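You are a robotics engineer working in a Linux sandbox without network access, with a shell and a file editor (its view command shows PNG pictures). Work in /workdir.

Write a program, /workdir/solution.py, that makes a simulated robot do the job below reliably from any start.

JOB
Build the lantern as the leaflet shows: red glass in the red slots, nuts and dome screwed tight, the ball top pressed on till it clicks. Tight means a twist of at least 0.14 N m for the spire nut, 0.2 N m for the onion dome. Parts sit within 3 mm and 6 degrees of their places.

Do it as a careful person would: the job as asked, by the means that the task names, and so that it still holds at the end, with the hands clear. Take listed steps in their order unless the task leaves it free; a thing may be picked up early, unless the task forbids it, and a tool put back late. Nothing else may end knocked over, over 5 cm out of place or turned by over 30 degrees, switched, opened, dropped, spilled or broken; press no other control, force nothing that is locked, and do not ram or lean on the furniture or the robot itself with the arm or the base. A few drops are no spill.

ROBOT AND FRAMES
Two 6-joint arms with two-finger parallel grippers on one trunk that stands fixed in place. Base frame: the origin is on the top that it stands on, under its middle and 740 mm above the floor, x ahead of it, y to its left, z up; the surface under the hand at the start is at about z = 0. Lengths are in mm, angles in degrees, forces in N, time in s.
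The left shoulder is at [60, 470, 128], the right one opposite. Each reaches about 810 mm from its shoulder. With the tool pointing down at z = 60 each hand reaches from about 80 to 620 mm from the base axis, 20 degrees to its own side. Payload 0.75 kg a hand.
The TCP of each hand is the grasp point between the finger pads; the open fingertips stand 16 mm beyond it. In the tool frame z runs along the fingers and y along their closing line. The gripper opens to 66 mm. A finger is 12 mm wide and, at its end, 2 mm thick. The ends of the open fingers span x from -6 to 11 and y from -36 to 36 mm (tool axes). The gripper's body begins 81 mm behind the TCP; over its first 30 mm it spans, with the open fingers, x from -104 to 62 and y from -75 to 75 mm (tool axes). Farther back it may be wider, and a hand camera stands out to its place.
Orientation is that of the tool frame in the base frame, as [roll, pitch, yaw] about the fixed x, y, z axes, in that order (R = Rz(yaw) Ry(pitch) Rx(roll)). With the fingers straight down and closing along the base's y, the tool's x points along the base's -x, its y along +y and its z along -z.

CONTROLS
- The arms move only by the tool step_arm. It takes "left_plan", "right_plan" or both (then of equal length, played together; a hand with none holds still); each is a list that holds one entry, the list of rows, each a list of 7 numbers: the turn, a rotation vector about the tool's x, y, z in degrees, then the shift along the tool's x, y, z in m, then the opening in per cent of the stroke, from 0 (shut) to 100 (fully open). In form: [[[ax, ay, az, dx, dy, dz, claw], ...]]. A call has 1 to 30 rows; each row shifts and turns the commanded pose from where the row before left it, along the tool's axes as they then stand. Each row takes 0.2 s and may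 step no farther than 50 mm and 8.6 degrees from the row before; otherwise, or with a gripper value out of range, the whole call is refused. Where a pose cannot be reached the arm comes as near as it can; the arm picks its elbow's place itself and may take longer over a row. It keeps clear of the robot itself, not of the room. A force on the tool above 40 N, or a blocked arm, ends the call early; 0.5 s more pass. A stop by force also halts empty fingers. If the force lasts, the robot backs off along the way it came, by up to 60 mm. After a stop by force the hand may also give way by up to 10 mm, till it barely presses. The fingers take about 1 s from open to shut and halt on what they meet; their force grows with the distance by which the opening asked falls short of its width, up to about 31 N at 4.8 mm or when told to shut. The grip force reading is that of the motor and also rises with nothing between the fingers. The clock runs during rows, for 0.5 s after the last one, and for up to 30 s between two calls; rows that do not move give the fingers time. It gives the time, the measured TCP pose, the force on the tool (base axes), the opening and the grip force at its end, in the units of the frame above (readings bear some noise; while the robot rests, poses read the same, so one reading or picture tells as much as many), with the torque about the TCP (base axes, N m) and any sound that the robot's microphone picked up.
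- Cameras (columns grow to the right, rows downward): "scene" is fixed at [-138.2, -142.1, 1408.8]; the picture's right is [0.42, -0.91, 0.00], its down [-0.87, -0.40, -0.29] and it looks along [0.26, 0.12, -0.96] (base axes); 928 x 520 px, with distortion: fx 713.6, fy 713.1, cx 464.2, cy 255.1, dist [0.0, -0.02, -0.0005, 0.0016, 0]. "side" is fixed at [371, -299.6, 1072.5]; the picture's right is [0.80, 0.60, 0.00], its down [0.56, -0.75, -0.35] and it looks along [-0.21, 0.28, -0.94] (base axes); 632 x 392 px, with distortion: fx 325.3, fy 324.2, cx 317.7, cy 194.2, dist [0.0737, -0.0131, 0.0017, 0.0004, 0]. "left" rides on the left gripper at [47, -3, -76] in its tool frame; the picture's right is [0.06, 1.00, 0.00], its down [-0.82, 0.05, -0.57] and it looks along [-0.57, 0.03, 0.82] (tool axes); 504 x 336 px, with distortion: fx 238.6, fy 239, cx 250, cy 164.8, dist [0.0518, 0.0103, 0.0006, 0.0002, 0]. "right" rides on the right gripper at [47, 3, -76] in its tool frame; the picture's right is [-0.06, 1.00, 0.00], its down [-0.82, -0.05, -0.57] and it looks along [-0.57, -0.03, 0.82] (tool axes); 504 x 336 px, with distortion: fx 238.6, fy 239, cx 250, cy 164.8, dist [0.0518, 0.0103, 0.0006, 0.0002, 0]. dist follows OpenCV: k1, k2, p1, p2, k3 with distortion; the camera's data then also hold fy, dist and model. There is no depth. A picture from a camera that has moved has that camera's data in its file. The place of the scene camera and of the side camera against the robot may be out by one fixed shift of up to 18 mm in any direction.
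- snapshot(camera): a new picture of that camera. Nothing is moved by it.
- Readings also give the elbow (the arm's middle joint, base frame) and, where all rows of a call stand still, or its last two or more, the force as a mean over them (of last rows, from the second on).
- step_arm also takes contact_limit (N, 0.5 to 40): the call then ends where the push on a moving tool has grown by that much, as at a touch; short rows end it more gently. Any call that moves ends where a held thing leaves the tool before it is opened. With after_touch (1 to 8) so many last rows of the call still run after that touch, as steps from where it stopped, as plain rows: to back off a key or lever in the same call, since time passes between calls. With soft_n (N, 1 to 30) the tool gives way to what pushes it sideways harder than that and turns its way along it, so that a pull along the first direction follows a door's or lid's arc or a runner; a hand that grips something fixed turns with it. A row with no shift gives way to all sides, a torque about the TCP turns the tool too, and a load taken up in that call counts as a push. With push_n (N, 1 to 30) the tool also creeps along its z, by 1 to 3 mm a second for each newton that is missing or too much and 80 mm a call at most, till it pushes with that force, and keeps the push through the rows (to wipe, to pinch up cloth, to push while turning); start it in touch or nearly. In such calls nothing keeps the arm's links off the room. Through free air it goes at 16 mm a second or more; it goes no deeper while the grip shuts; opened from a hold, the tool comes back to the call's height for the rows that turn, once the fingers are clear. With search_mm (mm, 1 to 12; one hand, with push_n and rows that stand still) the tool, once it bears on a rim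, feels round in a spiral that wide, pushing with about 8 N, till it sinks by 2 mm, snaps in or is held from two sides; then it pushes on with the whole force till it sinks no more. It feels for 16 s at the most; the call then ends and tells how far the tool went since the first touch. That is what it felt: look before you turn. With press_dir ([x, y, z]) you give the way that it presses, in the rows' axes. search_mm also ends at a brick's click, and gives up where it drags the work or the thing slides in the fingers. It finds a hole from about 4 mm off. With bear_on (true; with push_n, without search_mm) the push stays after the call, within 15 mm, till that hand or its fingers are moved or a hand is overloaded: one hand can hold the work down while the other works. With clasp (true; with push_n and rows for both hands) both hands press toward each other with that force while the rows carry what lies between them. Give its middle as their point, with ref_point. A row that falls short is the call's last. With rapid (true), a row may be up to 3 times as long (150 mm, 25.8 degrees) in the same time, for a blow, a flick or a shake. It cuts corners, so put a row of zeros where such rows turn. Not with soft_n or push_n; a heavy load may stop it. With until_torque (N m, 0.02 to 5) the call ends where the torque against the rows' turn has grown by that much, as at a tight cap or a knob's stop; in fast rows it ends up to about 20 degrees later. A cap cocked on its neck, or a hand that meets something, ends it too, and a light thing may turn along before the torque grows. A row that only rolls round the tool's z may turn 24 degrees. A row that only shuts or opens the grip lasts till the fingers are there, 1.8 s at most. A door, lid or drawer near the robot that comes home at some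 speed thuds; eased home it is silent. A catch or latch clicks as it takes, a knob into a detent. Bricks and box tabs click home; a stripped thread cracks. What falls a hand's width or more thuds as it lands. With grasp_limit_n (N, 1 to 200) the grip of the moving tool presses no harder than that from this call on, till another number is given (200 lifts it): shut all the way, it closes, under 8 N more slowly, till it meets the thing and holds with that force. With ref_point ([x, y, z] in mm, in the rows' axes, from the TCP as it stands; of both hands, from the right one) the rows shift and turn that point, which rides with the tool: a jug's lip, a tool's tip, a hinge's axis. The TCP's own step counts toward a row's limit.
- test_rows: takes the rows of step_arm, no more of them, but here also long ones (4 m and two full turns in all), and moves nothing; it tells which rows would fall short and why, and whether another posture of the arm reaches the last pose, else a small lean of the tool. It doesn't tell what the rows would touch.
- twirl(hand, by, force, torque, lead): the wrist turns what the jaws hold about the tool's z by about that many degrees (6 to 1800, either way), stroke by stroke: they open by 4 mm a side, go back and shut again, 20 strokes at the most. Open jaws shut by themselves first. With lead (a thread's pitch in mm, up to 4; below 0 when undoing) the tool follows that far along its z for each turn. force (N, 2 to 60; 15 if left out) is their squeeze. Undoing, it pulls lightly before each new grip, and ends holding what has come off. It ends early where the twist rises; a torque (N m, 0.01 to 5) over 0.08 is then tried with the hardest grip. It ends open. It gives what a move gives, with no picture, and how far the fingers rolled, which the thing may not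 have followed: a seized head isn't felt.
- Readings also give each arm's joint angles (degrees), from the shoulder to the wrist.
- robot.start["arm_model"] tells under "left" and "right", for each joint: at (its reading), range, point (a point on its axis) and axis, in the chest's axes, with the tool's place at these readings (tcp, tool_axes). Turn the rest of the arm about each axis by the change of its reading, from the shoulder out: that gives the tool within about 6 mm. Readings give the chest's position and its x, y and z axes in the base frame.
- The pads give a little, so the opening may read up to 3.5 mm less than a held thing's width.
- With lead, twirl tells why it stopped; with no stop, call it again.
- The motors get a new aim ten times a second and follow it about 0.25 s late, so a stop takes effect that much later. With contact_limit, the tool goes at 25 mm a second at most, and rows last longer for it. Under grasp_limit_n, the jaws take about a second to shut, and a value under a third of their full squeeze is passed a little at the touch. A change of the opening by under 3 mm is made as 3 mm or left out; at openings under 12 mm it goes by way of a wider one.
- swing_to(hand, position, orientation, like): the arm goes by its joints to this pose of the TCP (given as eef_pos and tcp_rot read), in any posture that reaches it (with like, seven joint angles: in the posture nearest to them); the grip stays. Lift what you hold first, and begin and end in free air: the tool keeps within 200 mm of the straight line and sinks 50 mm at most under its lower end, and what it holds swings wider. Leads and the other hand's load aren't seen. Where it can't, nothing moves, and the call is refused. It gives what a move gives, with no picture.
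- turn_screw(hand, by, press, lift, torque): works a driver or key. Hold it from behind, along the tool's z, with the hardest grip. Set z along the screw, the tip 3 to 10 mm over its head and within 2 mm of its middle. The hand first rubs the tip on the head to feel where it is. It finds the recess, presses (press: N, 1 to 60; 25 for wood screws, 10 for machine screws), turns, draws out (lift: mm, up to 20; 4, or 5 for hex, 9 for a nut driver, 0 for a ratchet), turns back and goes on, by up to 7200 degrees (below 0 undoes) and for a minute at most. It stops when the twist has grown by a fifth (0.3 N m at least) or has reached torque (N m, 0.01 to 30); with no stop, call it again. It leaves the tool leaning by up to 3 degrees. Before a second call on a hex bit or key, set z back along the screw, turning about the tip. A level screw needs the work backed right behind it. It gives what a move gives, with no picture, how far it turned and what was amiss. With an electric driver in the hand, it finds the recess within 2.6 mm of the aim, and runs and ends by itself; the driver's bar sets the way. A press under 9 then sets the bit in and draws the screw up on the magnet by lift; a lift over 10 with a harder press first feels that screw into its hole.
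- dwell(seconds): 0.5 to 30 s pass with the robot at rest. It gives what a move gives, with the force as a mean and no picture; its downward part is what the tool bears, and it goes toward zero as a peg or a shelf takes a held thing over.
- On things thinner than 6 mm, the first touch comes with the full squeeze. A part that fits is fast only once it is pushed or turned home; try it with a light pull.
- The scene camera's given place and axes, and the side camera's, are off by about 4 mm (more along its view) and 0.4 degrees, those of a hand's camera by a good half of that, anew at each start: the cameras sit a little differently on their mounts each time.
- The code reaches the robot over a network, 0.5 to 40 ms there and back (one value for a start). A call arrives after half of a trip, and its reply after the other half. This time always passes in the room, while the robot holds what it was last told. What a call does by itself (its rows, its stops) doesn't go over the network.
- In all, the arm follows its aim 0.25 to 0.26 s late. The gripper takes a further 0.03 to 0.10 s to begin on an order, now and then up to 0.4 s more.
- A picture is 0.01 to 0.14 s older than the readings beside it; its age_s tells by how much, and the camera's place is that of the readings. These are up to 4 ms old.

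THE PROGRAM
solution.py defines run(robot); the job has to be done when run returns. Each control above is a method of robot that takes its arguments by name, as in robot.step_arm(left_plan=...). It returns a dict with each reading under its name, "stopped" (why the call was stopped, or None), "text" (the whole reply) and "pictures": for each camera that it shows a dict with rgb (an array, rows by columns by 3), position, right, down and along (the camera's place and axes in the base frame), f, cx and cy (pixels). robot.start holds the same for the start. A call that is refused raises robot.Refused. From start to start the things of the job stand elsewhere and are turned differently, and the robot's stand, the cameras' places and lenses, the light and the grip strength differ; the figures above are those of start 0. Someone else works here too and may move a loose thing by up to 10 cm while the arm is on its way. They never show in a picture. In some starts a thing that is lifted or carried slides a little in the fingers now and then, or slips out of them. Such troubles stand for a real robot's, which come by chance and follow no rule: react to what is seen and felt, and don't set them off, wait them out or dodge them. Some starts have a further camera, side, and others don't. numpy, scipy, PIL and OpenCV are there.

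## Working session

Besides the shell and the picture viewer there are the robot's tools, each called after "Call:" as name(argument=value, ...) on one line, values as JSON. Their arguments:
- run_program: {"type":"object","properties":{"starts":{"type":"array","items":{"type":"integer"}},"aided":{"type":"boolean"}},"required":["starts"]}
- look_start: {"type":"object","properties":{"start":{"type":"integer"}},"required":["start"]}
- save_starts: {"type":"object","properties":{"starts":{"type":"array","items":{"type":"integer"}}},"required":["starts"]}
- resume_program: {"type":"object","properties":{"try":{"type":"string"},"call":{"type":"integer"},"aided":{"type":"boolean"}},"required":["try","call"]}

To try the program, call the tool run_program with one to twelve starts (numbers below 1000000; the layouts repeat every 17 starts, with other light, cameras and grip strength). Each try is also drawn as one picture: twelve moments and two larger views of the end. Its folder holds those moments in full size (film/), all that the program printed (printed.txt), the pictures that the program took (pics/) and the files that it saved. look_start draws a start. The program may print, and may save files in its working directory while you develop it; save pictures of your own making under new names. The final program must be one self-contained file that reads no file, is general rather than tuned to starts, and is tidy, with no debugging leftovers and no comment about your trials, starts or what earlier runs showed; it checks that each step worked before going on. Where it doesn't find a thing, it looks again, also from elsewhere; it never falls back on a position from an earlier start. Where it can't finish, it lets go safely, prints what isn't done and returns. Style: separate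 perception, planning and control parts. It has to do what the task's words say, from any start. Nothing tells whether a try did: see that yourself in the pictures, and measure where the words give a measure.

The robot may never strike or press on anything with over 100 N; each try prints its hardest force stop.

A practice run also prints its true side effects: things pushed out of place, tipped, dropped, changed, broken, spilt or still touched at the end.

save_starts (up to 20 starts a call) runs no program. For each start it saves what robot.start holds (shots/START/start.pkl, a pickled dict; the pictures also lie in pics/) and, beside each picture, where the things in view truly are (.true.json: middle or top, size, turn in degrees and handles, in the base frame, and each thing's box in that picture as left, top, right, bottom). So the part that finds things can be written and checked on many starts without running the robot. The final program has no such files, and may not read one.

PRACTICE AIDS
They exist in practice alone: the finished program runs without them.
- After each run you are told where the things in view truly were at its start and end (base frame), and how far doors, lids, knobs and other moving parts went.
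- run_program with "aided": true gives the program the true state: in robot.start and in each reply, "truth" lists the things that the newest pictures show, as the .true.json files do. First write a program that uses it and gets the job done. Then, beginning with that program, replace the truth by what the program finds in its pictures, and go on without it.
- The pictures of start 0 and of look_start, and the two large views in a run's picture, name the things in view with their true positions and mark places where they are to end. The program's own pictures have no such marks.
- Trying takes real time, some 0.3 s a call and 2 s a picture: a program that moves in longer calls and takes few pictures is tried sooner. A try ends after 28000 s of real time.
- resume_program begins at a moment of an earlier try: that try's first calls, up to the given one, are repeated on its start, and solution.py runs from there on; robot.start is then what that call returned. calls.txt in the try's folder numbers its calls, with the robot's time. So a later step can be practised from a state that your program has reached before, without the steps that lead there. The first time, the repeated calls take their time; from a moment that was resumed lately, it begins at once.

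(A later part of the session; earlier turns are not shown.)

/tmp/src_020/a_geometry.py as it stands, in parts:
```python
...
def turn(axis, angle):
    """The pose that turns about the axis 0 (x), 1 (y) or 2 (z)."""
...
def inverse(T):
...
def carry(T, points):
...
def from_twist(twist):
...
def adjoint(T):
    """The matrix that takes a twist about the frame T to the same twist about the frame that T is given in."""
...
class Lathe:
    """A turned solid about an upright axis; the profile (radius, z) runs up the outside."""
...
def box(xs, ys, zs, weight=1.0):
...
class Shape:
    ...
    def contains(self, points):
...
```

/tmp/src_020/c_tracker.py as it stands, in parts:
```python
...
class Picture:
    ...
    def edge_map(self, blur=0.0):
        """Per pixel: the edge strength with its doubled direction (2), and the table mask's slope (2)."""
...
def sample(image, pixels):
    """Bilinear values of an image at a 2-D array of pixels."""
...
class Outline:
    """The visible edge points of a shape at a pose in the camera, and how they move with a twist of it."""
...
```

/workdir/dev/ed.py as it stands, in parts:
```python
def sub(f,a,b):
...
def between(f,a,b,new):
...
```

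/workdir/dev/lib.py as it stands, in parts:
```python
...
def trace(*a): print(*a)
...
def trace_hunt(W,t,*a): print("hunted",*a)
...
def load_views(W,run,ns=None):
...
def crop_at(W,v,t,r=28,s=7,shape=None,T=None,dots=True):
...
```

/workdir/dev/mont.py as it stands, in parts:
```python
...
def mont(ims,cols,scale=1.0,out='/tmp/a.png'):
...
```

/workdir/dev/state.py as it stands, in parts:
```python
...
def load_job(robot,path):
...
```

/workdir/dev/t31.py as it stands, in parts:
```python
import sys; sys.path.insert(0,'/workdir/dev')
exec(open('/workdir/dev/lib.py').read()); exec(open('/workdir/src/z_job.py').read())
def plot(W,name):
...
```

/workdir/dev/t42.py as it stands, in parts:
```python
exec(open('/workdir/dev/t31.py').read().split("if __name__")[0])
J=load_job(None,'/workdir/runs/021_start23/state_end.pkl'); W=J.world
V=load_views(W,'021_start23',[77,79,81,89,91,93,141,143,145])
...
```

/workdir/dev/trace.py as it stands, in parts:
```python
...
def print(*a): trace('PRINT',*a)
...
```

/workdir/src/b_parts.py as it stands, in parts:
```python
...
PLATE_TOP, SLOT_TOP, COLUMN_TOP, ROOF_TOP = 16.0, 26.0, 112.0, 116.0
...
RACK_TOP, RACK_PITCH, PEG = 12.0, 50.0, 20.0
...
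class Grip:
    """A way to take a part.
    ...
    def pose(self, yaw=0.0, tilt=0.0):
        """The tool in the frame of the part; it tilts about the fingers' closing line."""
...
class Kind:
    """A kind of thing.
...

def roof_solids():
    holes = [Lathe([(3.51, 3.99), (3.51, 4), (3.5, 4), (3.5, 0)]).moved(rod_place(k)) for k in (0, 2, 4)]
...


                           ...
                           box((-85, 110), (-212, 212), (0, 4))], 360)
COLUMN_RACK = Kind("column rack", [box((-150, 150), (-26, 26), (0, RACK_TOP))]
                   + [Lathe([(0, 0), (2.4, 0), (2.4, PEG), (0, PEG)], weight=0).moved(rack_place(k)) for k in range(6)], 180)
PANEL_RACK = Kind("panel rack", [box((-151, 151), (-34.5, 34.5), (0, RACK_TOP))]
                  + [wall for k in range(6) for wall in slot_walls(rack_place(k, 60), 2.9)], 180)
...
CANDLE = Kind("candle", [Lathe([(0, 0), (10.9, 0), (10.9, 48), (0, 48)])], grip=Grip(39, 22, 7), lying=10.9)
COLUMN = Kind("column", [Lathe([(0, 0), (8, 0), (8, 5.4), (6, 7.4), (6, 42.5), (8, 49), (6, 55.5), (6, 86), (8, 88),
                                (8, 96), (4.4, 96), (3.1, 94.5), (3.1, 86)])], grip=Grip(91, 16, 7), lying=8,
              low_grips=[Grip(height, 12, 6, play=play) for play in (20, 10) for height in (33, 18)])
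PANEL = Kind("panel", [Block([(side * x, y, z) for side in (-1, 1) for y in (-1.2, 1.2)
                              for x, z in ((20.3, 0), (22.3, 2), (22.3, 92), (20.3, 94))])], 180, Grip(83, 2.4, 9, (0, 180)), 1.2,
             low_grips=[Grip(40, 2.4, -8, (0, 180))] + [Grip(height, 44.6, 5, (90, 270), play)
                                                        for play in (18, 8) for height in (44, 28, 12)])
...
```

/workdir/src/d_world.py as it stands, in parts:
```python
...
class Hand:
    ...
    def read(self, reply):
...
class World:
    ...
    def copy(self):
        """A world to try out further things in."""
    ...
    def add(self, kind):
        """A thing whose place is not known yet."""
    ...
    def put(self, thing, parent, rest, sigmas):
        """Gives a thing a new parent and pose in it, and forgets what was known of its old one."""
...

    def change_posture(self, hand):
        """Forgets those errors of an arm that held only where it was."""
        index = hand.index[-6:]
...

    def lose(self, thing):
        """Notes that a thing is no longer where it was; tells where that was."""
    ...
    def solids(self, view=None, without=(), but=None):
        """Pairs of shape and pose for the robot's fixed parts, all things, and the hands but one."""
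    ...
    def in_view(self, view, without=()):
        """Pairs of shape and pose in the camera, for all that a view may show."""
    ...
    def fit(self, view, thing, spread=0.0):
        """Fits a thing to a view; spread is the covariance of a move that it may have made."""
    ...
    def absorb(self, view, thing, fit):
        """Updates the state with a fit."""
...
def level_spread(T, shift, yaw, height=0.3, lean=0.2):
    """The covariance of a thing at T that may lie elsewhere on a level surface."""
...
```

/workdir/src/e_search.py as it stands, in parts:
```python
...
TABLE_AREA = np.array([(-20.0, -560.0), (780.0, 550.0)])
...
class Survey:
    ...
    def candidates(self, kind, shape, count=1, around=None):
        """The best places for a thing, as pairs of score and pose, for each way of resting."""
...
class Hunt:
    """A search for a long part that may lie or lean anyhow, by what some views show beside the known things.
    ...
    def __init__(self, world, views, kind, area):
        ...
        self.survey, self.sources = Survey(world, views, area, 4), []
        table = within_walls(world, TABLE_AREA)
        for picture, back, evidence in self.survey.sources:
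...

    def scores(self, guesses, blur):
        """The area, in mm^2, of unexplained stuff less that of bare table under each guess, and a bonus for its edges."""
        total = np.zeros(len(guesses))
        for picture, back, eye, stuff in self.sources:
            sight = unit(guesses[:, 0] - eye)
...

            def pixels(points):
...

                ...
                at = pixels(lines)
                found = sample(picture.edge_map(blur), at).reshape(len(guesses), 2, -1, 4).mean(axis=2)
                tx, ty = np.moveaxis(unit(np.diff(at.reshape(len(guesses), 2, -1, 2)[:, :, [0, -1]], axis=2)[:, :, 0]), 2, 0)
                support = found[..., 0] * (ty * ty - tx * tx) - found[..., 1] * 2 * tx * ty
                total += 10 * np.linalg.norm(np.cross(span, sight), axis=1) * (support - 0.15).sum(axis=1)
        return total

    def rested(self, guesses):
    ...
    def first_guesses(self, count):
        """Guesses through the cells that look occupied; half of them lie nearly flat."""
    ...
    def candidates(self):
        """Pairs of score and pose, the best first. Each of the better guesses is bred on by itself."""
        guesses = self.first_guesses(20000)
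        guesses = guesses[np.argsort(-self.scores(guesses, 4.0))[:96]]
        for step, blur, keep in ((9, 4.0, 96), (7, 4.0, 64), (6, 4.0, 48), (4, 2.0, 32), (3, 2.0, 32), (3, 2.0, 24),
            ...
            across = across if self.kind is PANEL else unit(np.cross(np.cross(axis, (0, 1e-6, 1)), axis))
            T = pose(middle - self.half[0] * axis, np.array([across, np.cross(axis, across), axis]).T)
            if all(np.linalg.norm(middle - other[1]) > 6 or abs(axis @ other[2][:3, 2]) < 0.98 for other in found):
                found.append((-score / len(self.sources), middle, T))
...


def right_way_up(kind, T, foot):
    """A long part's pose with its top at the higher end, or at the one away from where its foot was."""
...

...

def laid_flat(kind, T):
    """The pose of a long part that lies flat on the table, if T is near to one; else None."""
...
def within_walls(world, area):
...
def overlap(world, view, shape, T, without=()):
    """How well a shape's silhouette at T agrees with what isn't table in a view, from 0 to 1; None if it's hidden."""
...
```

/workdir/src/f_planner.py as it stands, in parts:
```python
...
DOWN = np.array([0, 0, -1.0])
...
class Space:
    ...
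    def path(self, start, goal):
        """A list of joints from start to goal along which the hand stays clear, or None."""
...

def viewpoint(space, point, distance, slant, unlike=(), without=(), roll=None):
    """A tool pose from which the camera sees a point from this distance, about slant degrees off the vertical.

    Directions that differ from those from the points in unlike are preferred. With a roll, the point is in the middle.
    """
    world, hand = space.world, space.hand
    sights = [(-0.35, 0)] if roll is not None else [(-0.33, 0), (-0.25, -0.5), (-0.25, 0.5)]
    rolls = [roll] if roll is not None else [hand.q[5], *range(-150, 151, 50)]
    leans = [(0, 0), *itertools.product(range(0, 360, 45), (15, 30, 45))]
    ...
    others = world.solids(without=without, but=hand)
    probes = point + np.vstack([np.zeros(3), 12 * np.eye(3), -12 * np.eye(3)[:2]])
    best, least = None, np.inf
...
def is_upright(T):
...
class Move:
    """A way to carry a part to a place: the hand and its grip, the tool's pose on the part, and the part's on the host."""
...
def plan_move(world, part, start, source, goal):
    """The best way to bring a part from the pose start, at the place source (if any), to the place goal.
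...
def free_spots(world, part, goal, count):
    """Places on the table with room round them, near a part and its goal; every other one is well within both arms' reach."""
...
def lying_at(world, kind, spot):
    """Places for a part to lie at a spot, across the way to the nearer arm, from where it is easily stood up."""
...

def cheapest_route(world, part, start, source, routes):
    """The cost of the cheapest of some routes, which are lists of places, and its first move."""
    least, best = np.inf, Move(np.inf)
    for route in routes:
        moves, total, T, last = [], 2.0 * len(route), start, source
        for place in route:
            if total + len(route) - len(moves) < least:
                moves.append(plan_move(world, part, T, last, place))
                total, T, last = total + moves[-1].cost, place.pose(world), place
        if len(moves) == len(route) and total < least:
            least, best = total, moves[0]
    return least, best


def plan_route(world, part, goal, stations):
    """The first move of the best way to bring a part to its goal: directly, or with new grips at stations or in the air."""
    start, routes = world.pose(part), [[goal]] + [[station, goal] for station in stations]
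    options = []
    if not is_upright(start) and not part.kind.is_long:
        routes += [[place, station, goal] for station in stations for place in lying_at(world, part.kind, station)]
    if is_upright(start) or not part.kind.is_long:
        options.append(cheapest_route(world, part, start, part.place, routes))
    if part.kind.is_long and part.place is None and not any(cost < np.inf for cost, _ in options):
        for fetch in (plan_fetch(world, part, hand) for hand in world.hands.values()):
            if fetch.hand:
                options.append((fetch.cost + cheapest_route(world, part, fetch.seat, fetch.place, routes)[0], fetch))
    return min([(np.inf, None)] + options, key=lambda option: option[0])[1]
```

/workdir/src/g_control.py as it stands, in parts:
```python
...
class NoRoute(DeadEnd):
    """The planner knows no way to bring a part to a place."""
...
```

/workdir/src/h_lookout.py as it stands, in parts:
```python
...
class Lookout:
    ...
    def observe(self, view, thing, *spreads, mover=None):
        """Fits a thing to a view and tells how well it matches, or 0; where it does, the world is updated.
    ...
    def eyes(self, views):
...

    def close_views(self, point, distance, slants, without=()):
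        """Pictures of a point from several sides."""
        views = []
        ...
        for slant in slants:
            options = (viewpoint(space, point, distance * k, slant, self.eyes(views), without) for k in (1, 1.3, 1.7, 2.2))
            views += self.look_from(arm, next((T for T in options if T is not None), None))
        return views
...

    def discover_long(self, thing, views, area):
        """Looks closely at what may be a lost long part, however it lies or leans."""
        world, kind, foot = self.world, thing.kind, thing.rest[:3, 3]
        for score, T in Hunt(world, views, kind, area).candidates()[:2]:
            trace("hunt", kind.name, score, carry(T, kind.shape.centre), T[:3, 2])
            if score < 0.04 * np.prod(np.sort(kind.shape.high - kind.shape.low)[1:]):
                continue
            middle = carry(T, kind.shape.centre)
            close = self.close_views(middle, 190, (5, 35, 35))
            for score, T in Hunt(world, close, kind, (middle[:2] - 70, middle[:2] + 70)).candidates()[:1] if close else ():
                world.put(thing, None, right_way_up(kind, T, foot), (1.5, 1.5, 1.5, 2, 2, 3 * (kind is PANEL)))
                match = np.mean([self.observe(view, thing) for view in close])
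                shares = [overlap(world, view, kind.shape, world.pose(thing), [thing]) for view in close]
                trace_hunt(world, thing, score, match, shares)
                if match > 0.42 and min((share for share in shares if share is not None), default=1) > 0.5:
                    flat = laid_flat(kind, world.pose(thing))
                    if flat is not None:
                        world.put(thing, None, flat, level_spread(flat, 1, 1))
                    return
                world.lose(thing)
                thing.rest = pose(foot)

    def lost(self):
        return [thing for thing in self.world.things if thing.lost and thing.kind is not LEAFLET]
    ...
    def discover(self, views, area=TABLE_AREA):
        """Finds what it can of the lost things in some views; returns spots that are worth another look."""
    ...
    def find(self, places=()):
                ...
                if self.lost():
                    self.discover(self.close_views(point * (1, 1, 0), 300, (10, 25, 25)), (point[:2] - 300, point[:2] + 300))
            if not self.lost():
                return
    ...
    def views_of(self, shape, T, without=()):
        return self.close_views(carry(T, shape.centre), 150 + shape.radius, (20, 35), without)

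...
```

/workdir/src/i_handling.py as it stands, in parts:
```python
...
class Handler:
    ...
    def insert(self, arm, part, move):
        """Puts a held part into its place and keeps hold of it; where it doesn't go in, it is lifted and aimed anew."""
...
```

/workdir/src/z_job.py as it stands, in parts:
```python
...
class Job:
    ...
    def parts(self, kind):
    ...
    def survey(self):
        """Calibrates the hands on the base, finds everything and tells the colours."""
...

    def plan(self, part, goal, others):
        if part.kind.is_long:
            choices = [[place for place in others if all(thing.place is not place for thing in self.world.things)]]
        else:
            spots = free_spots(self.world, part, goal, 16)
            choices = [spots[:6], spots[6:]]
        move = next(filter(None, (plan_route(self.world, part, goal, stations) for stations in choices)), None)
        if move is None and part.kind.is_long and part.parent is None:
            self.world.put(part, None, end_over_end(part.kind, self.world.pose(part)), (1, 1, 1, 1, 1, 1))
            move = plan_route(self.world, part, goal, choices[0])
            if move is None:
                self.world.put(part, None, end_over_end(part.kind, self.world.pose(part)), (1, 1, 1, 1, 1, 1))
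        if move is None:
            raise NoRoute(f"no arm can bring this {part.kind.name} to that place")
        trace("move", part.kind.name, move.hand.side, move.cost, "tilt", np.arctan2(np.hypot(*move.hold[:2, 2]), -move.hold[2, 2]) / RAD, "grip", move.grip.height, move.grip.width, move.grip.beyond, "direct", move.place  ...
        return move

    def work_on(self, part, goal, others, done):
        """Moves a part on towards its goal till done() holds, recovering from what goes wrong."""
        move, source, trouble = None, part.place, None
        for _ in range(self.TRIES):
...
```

```bash
cd /workdir; export OMP_NUM_THREADS=1 OPENBLAS_NUM_THREADS=1; cat dev/ed.py; cat dev/t39.py; python3 - <<'E'
import sys; sys.path.insert(0,'dev')
from ed import *
sub('b_parts','box((-150, 150), (-26, 26), (0, RACK_TOP))','box((-150, 150), (-24.8, 24.8), (0, RACK_TOP))')
sub('b_parts','box((-151, 151), (-34.5, 34.5), (0, RACK_TOP))','box((-150, 150), (-35, 35), (0, RACK_TOP))')
sub('b_parts','''COLUMN = Kind("column", [Lathe([(0, 0), (8, 0), (8, 5.4), (6, 7.4), (6, 42.5), (8, 49), (6, 55.5), (6, 86), (8, 88),
                                (8, 96), (4.4, 96), (3.1, 94.5), (3.1, 86)])], grip=Grip(91, 16, 7), lying=8,
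              low_grips=[Grip(height, 12, 6, play=play) for play in (20, 10) for height in (33, 18)])
''','''COLUMN = Kind("column", [column_solid()], grip=Grip(91, 16, 7), lying=8,
              low_grips=[Grip(height, 12.6, 6, play=play) for play in (20, 10) for height in (30, 19)])
''')
sub('b_parts','''def roof_solids():''','''def column_solid():
    half = [(3.1, 10), (3.1, 1.5), (4.4, 0), (8, 0), (8, 7.5), (6.2, 11.5), (6.2, 37.5), (8, 45)]
    return Lathe(half + [(r, COLUMN_TOP - PLATE_TOP - z) for r, z in half[::-1]])


def roof_solids():''')
E
```

```text
def sub(f,a,b):
    f='/workdir/'+f; s=open(f).read(); assert s.count(a)==1,(f,a,s.count(a)); open(f,'w').write(s.replace(a,b))
def between(f,a,b,new):
    f='/workdir/'+f; s=open(f).read(); assert s.count(a)==1,(f,a,s.count(a)); i=s.index(a); j=s.index(b,i+1) if b else len(s); open(f,'w').write(s[:i]+new+s[j:])
exec(open('/workdir/dev/t31.py').read().split("if __name__")[0])
J=load_job(None,'/workdir/runs/020_start30/state_end.pkl'); W=J.world; ims=[]
for ns in ([491,493,495,497,499],[495,497,499],[503,509,511,513]):
    V=load_views(W,'020_start30',ns); t=time.time()
    c=np.array([343,357.]); H=Hunt(W,list(V.values()),PANEL,within_walls(W,(c-200,c+200))); C=H.candidates(); print(time.time()-t)
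    for s,T in C[:3]: print(round(s),carry(T,PANEL.shape.centre),T[:3,2],T[:3,0])
    for v in list(V.values())[:3]: ims.append(draw(v.picture,[(PANEL.shape,inverse(W.pose(v.hand.camera,v))@C[0][1])],1))
mont(ims,3,1.0)Traceback (most recent call last):
  File "<stdin>", line 3, in <module>
  File "/workdir/dev/ed.py", line 2, in sub
    f='/workdir/'+f; s=open(f).read(); assert s.count(a)==1,(f,a,s.count(a)); open(f,'w').write(s.replace(a,b))
                       ~~~~^^^
FileNotFoundError: [Errno 2] No such file or directory: '/workdir/b_parts'
```

```bash
cd /workdir; export OMP_NUM_THREADS=1 OPENBLAS_NUM_THREADS=1; python3 - <<'E'
import sys; sys.path.insert(0,'dev')
from ed import *
B='src/b_parts.py'
sub(B,'box((-150, 150), (-26, 26), (0, RACK_TOP))','box((-150, 150), (-24.8, 24.8), (0, RACK_TOP))')
sub(B,'box((-151, 151), (-34.5, 34.5), (0, RACK_TOP))','box((-150, 150), (-35, 35), (0, RACK_TOP))')
sub(B,'''COLUMN = Kind("column", [Lathe([(0, 0), (8, 0), (8, 5.4), (6, 7.4), (6, 42.5), (8, 49), (6, 55.5), (6, 86), (8, 88),
                                (8, 96), (4.4, 96), (3.1, 94.5), (3.1, 86)])], grip=Grip(91, 16, 7), lying=8,
              low_grips=[Grip(height, 12, 6, play=play) for play in (20, 10) for height in (33, 18)])
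''','''COLUMN = Kind("column", [column_solid()], grip=Grip(91, 16, 7), lying=8,
              low_grips=[Grip(height, 12.6, 6, play=play) for play in (20, 10) for height in (30, 19)])
''')
sub(B,'''def roof_solids():''','''def column_solid():
    half = [(3.1, 10), (3.1, 1.5), (4.4, 0), (8, 0), (8, 7.5), (6.2, 11.5), (6.2, 37.5), (8, 45)]
    return Lathe(half + [(r, COLUMN_TOP - PLATE_TOP - z) for r, z in half[::-1]])


def roof_solids():''')

F='src/f_planner.py'
sub(F,'''def viewpoint(space, point, distance, slant, unlike=(), without=(), roll=None):
    """A tool pose from which the camera sees a point from this distance, about slant degrees off the vertical.

    Directions that differ from those from the points in unlike are preferred. With a roll, the point is in the middle.
    """
    world, hand = space.world, space.hand
    sights = [(-0.35, 0)] if roll is not None else [(-0.33, 0), (-0.25, -0.5), (-0.25, 0.5)]
''','''def viewpoint(space, point, distance, slant, unlike=(), without=(), roll=None, radius=12.0):
    """A tool pose from which the camera sees what is within a radius of a point, about slant degrees off the vertical.

    Directions that differ from those from the points in unlike are preferred.
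    """
    world, hand = space.world, space.hand
    sights = [(-0.35, 0)] if roll is not None or radius > 35 else [(-0.33, 0), (-0.25, -0.5), (-0.25, 0.5)]
''')
sub(F,"np.vstack([np.zeros(3), 12 * np.eye(3), -12 * np.eye(3)[:2]])","np.vstack([np.zeros(3), -12 * DOWN, radius * np.eye(3)[:2], -radius * np.eye(3)[:2]])")
between(F,'def plan_route(',None,'''def plan_route(world, part, goal, stations):
    """The first move of the best way to bring a part to its goal: directly, or with new grips at stations or in the air."""
    start, routes = world.pose(part), [[goal]] + [[station, goal] for station in stations]
    moves = [Move(np.inf)]
    if not is_upright(start) and not part.kind.is_long:
        routes += [[place, station, goal] for station in stations for place in lying_at(world, part.kind, station)]
    if is_upright(start) or not part.kind.is_long:
        moves.append(cheapest_route(world, part, start, part.place, routes))
    if part.kind.is_long and part.place is None and moves[-1].hand is None:
        for fetch in (plan_fetch(world, part, hand) for hand in world.hands.values()):
            if fetch.hand:
                fetch.cost += cheapest_route(world, part, fetch.seat, fetch.place, routes).cost
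                moves.append(fetch)
    return min(moves, key=lambda move: move.cost)
''')
between(F,'def cheapest_route(','def plan_route(','''def cheapest_route(world, part, start, source, routes):
    """The first move of the cheapest of some routes, which are lists of places, with the cost of the whole route."""
    best = Move(np.inf)
    for route in routes:
        moves, total, T, last = [], 2.0 * len(route), start, source
        for place in route:
            if total + len(route) - len(moves) < best.cost:
                moves.append(plan_move(world, part, T, last, place))
                total, T, last = total + moves[-1].cost, place.pose(world), place
        if len(moves) == len(route) and total < best.cost:
            best, best.cost = moves[0], total
    return best


''')
Z='src/z_job.py'
between(Z,'    def plan(self, part, goal, others):','        trace("move"','''    def plan(self, part, goal, others):
        """The next move of a part; a long one that has fallen can have either end for its top."""
        world = self.world
        if part.kind.is_long:
            stations = [place for place in others if all(thing.place is not place for thing in world.things)]
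            move = plan_route(world, part, goal, stations)
            if part.parent is None:
                world.reverse(part)
                other = plan_route(world, part, goal, stations)
                if other.cost < move.cost:
                    move = other
                else:
                    world.reverse(part)
        else:
            spots = free_spots(world, part, goal, 16)
            move = plan_route(world, part, goal, spots[:6])
            move = move if move.hand else plan_route(world, part, goal, spots[6:])
        if move.hand is None:
            raise NoRoute(f"no arm can bring this {part.kind.name} to that place")
''')
D='src/d_world.py'
sub(D,'''    def change_posture(self, hand):''','''    def reverse(self, thing):
        """Swaps the ends of a part that looks the same from both."""
        flip = pose(2 * thing.kind.shape.centre) @ turn(0, 180)
        thing.rest = thing.rest @ from_twist(self.x[thing.index]) @ flip
        self.x[thing.index] = 0
        self.P[thing.index] = adjoint(flip) @ self.P[thing.index]
        self.P[:, thing.index] = self.P[:, thing.index] @ adjoint(flip).T

    def change_posture(self, hand):''')
S='src/e_search.py'
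between(S,'def right_way_up(','def laid_flat(','')
between(S,'        table = within_walls(world, TABLE_AREA)','    def scores(self, guesses, blur):','''        self.solids = [(shape, inverse(T)) for shape, T in world.solids()]
        table = within_walls(world, TABLE_AREA)
        for view, (picture, back, evidence) in zip(views, self.survey.sources):
            eye = inverse(back)[:3, 3]
            rays = picture.rays(np.dstack(np.meshgrid(np.arange(picture.width), np.arange(picture.height)))) @ back[:3, :3]
            ground = eye[:2] + rays[:, :2] * eye[2] / np.maximum(-rays[:, 2:], 1e-3)
            on_table = np.all((ground > table[0]) & (ground < table[1]), axis=1).reshape(evidence.shape[:2])
            stuff = ((2.0 * evidence[..., 0] - evidence[..., 1]) * on_table / 255).astype(np.float32)
            self.sources.append((picture, back, eye, stuff, self.new_edges(picture, world.in_view(view))))

    @staticmethod
    def new_edges(picture, known):
        """The picture's edge map without the edges of the known shapes, for several blurs."""
        mask = np.zeros((picture.height, picture.width), np.float32)
        for k, (shape, T) in enumerate(known):
            x, y = Outline(picture, shape, T, known[:k] + known[k + 1:], 2.0).pixels.round().astype(int).T
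            mask[y, x] = 1
        edges = picture.edge_map()[..., :2] * (1 - cv2.dilate(mask, np.ones((5, 5))))[..., None]
        return {blur: cv2.GaussianBlur(edges, (0, 0), blur) * np.float32(np.hypot(1, blur)) for blur in (1.0, 2.0, 4.0)}

    def is_inside(self, guesses):
        """Which of the guesses have their axis run through a known solid."""
        points = (guesses[:, :1] + np.linspace(-0.8, 0.8, 5)[:, None] * self.half[0] * guesses[:, 1:2]).reshape(-1, 3)
        inside = np.zeros(len(points), bool)
        for shape, back in self.solids:
            local = carry(back, points)
            near = np.all((local > shape.low) & (local < shape.high), axis=1)
            inside[near] |= shape.contains(local[near])
        return inside.reshape(len(guesses), -1).sum(axis=1) > 1

''')
sub(S,'for picture, back, eye, stuff in self.sources:','for picture, back, eye, stuff, edges in self.sources:')
sub(S,'sample(picture.edge_map(blur), at).reshape(len(guesses), 2, -1, 4)','sample(edges[blur], at).reshape(len(guesses), 2, -1, 2)')
sub(S,'''(support - 0.15).sum(axis=1)
        return total
''','''(support - 0.15).sum(axis=1)
        return np.where(self.is_inside(guesses), np.minimum(total, 0), total)
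''')
H='src/h_lookout.py'
sub(H,'''    def close_views(self, point, distance, slants, without=()):
        """Pictures of a point from several sides."""''','''    def close_views(self, point, distance, slants, without=(), radius=12.0):
        """Pictures from several sides of what is within a radius of a point."""''')
sub(H,'''            options = (viewpoint(space, point, distance * k, slant, self.eyes(views), without) for k in (1, 1.3, 1.7, 2.2))
''','''            options = (viewpoint(space, point, distance * k, slant, self.eyes(views), without, radius=radius)
                       for k in (1, 1.3, 1.7, 2.2))
''')
between(H,'    def discover_long(','    def lost(self):','''    def discover_long(self, thing, views, area):
        """Looks closely at what may be a lost long part, however it lies or leans."""
        world, kind = self.world, thing.kind
        for score, T in Hunt(world, views, kind, area).candidates()[:2]:
            trace("hunt", kind.name, score, carry(T, kind.shape.centre), T[:3, 2])
            if score < 0.04 * np.prod(np.sort(kind.shape.high - kind.shape.low)[1:]):
                continue
            middle = carry(T, kind.shape.centre)
            close = self.close_views(middle, 200, (5, 35, 35), radius=45)
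            for score, T in Hunt(world, close, kind, (middle[:2] - 70, middle[:2] + 70)).candidates()[:1]:
                world.put(thing, None, T, (1.5, 1.5, 1.5, 2, 2, 3 * (kind is PANEL)))
                match = np.mean([self.observe(view, thing) for view in close])
                shares = [overlap(world, view, kind.shape, world.pose(thing), [thing]) for view in close]
                trace_hunt(world, thing, score, match, shares)
                if match > 0.4 and min((share for share in shares if share is not None), default=1) > 0.5:
                    flat = laid_flat(kind, world.pose(thing))
                    if flat is not None:
                        world.put(thing, None, flat, level_spread(flat, 1, 1))
                    return
                world.lose(thing)

''')
sub(H,'''                    self.discover(self.close_views(point * (1, 1, 0), 300, (10, 25, 25)), (point[:2] - 300, point[:2] + 300))
''','''                    views = self.close_views(point * (1, 1, 0), 300, (10, 25, 25), radius=70)
                    self.discover(views, (point[:2] - 300, point[:2] + 300))
''')
sub(H,'150 + shape.radius, (20, 35), without)','150 + shape.radius, (20, 35), without, min(shape.radius, 40))')
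sub(S,'''        guesses = self.first_guesses(20000)
''','''        if not self.sources:
            return []
        guesses = self.first_guesses(20000)
''')
sub(S,'''            T = pose(middle - self.half[0] * axis, np.array([across, np.cross(axis, across), axis]).T)
''','''            axis = axis if axis[2] > 0 else -axis
            T = pose(middle - self.half[0] * axis, np.array([across, np.cross(axis, across), axis]).T)
''')
E
cat > dev/t45.py <<'E'
exec(open('/workdir/dev/t31.py').read().split("if __name__")[0])
J=load_job(None,'/workdir/runs/021_start23/state_end.pkl'); W=J.world; ims=[]
col=[t for t in J.parts(COLUMN) if t.lost][0]
for ns in ([25,27,29],[31,33,35],[37,39,41],list(range(43,75)),[77,79,81],[83,85,87],[89,91,93]):
    V=list(load_views(W,'021_start23',ns).values()); t=time.time()
    c=np.array([197,168.]); H=Hunt(W,V,COLUMN,within_walls(W,(c-200,c+200))); t1=time.time(); C=H.candidates(); print(ns[0],t1-t,time.time()-t1)
    for s,T in C[:3]: print('  ',round(s),carry(T,COLUMN.shape.centre),T[:3,2])
    W2=W.copy(); th=W2.add(COLUMN); W2.put(th,None,C[0][1],(1.5,1.5,1.5,2,2,0)); ms=[]
    for v in V[:3]:
        f=W2.fit(v,th); ms.append(f and round(float(f.match),2))
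        if f: W2.absorb(v,th,f)
    print('  match',ms,[overlap(W2,v,COLUMN.shape,W2.pose(th),[th]) for v in V[:3]],carry(W2.pose(th),COLUMN.shape.centre))
E
python3 dev/t45.py; python3 dev/t39.py
```

```text
25 0.6893846988677979 1.0739946365356445
   359 [175.03 118.07  15.89] [0.47 0.87 0.16]
  match [0.45, 0.38, 0.62] [None, None, None] [174.91 118.03  15.11]
31 0.6760149002075195 1.0498971939086914
   150 [168.97 119.85   7.96] [0.43 0.9  0.  ]
   145 [172.52 117.97  13.12] [0.51 0.86 0.11]
  match [None, None, 0.53] [None, None, np.float64(0.5862068887310361)] [169.1  121.26   9.1 ]
37 0.7566256523132324 1.1231534481048584
   742 [183.76 132.77  18.68] [0.45 0.86 0.23]
   732 [178.05 123.03  15.58] [0.49 0.86 0.14]
  match [0.26, 0.19, 0.24] [np.float64(0.6853817525598996), np.float64(0.6153563839957966), np.float64(0.7017919033622383)] [181.32 127.33  15.85]
43 3.54469895362854 3.8216006755828857
   455 [173.8  117.03  16.09] [0.47 0.87 0.18]
  match [0.36, 0.45, 0.33] [None, np.float64(0.5226558954718642), np.float64(0.5220881801056266)] [175.78 117.32  10.75]
77 0.6818556785583496 1.0134198665618896
   1311 [175.1  118.01  15.19] [0.49 0.87 0.08]
  match [0.23, 0.31, 0.49] [np.float64(0.6337652048588546), np.float64(0.6441841379105102), np.float64(0.6384972994714584)] [175.1  119.32  14.96]
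83 0.6393980979919434 1.002350091934204
   1113 [176.07 120.51  15.18] [-0.46 -0.89  0.02]
  match [0.31, 0.64, 0.32] [np.float64(0.6112383388906043), np.float64(0.5998263996521868), np.float64(0.6360662307142508)] [175.1  117.55  13.44]
89 0.6336793899536133 1.0189533233642578
   1281 [173.94 115.96  17.15] [0.48 0.87 0.09]
  match [0.42, 0.53, 0.77] [np.float64(0.5563057496936332), np.float64(0.6740365624384453), np.float64(0.6813386424543695)] [174.38 119.96  15.42]
2.3601269721984863
539 [329.68 377.14  65.27] [-0.16  0.37  0.91] [ 0.59 -0.7   0.39]
532 [328.03 379.23  70.85] [-0.17  0.34  0.92] [-0.61  0.7  -0.37]
1.5602748394012451
612 [328.71 378.77  65.48] [-0.14  0.33  0.93] [-0.6   0.72 -0.34]
553 [330.77 370.71  70.34] [-0.17  0.52  0.84] [ 0.61 -0.61  0.5 ]
1.948195219039917
3455 [356.94 403.2    5.67] [ 0.39 -0.92  0.04] [-0.92 -0.39 -0.09]
```

```bash
cd /workdir; export OMP_NUM_THREADS=1 OPENBLAS_NUM_THREADS=1; cat > dev/t46.py <<'E'
exec(open('/workdir/dev/t31.py').read().split("if __name__")[0])
J=load_job(None,'/workdir/runs/021_start23/state_end.pkl'); W=J.world; ims=[]
for ns in ([77,79,81],[89,91,93]):
    V=list(load_views(W,'021_start23',ns).values())
    c=np.array([175,118.]); C=Hunt(W,V,COLUMN,(c-70,c+70)).candidates()
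    W2=W.copy(); th=W2.add(COLUMN); W2.put(th,None,C[0][1],(1.5,1.5,1.5,2,2,0))
    for v in V:
        f=W2.fit(v,th); print(f.match,f.count,f.cost)
        W2.absorb(v,th,f)
        im=crop_at(W2,v,th,70,4); ims.append(cv2.resize(im,(450,450)))
        p=v.picture; keep=p.rgb; p.rgb=np.dstack([(255*p.table).astype(np.uint8)]*3); ims.append(cv2.resize(crop_at(W2,v,th,70,4),(450,450))); p.rgb=keep
mont(ims,4,1.0)
E
python3 dev/t46.py
```

```text
0.23129366154686498 47 4.395470905703551
0.3419301625222279 92 9.729412031414684
0.4949320939661644 54 1.9967200381915768
0.425651431729243 71 11.860943245581863
0.5359941905080999 72 12.477700676325872
0.7589478234122553 78 70.3897866256042
```

View /tmp/a.png

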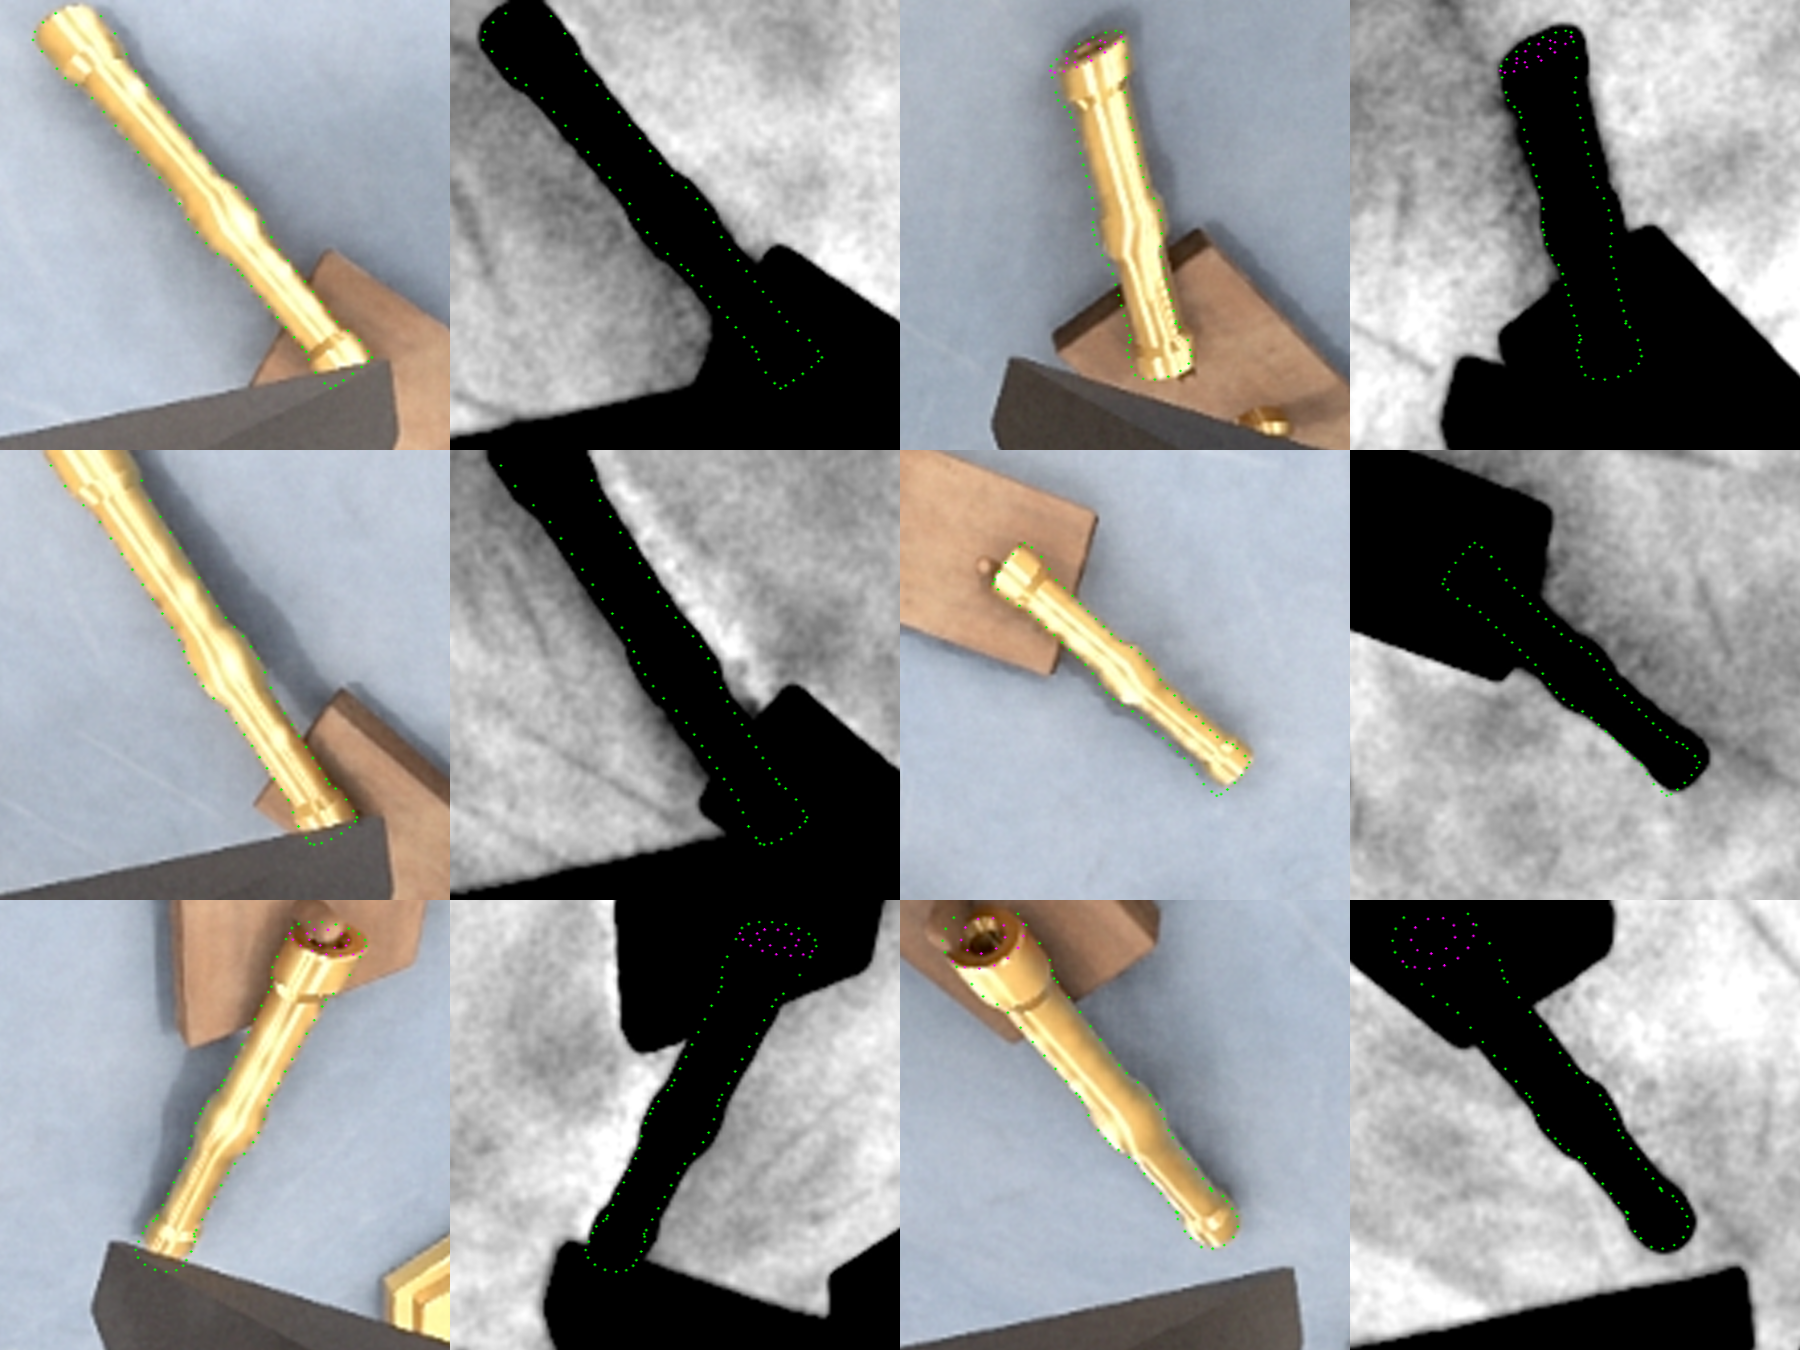

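```bash
cd /workdir; export OMP_NUM_THREADS=1 OPENBLAS_NUM_THREADS=1; python3 - <<'E'
import sys; sys.path.insert(0,'dev')
from ed import *
H='src/h_lookout.py'
sub(H,'''                match = np.mean([self.observe(view, thing) for view in close])
''','''                match = max(self.observe(view, thing) for view in close)
''')
sub(H,"default=1) > 0.5:","default=1) > 0.45:")
E
python3 dev/mkresume.py 020_start23 done2 "" "[job.fit_all(*s) for s in job.steps()[2:4]]"; python3 dev/names.py
```

```text
call 144
unused ['finger_solids']
unused methods []
```

Call:
resume_program(try="020_start23", call=144, aided=true)

```text
start 23: the program ran to its end; ended at 639 s after 298 calls; force stops 0; side effects: none; picture: runs/022_start23/film.png
truly, at the start (base frame, mm): lantern base middle [287.0, -30.0, 63.0], turned -90.0 degrees; candle socket middle [472.0, -152.0, 14.0], turned -131.0 degrees; short candle middle [433.0, -59.0, 29.0], turned -93.0 degrees; lantern column middle [225.0, 409.0, 60.0], turned -97.0 degrees; pierced brass panel middle [331.0, 350.0, 59.0], turned -7.0 degrees; lantern column middle [219.0, 360.0, 60.0], turned -97.0 degrees; red glass panel middle [391.0, 212.0, 59.0], turned -7.0 degrees; lantern column middle [213.0, 310.0, 60.0], turned -97.0 degrees; pierced brass panel middle [351.0, 304.0, 59.0], turned -7.0 degrees; lantern column middle [207.0, 260.0, 60.0], turned -97.0 degrees; red glass panel middle [411.0, 167.0, 59.0], turned -7.0 degrees; lantern column middle [201.0, 211.0, 60.0], turned -97.0 degrees; pierced brass panel middle [371.0, 258.0, 59.0], turned -7.0 degrees; lantern column middle [194.0, 161.0, 60.0], turned -97.0 degrees; red glass panel middle [431.0, 121.0, 59.0], turned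 -7.0 degrees; lantern roof middle [234.0, -356.0, 14.0], turned 118.0 degrees
truly, at the end (base frame, mm): lantern base middle [287.0, -30.0, 63.0], turned -90.0 degrees; candle socket middle [287.0, -29.0, 30.0], turned -115.0 degrees; short candle middle [287.0, -29.0, 57.0], turned -76.0 degrees; lantern column middle [233.0, 0.0, 64.0], turned 102.0 degrees; pierced brass panel middle [331.0, 350.0, 59.0], turned -7.0 degrees; lantern column middle [341.0, 1.0, 64.0], turned 178.0 degrees; red glass panel middle [391.0, 212.0, 59.0], turned -7.0 degrees; lantern column middle [355.0, 64.0, 8.0], turned -145.0 degrees; pierced brass panel middle [351.0, 304.0, 59.0], turned -7.0 degrees; lantern column middle [233.0, -61.0, 64.0], turned -74.0 degrees; red glass panel middle [411.0, 167.0, 59.0], turned -7.0 degrees; lantern column middle [341.0, -61.0, 64.0], turned -88.0 degrees; pierced brass panel middle [371.0, 258.0, 59.0], turned -7.0 degrees; lantern column middle [287.0, -92.0, 64.0], turned -106.0 degrees; red glass panel middle [431.0, 121.0, 59.0], turned -7.0 degrees; lantern roof middle [234.0, -356.0, 14.0], turned 118.0 degrees
troubles 6 | [297 635s] PRINT Stopped: no column can be brought to its place | [298 639s] real 346.28 cpu 24.60 MB 227
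```

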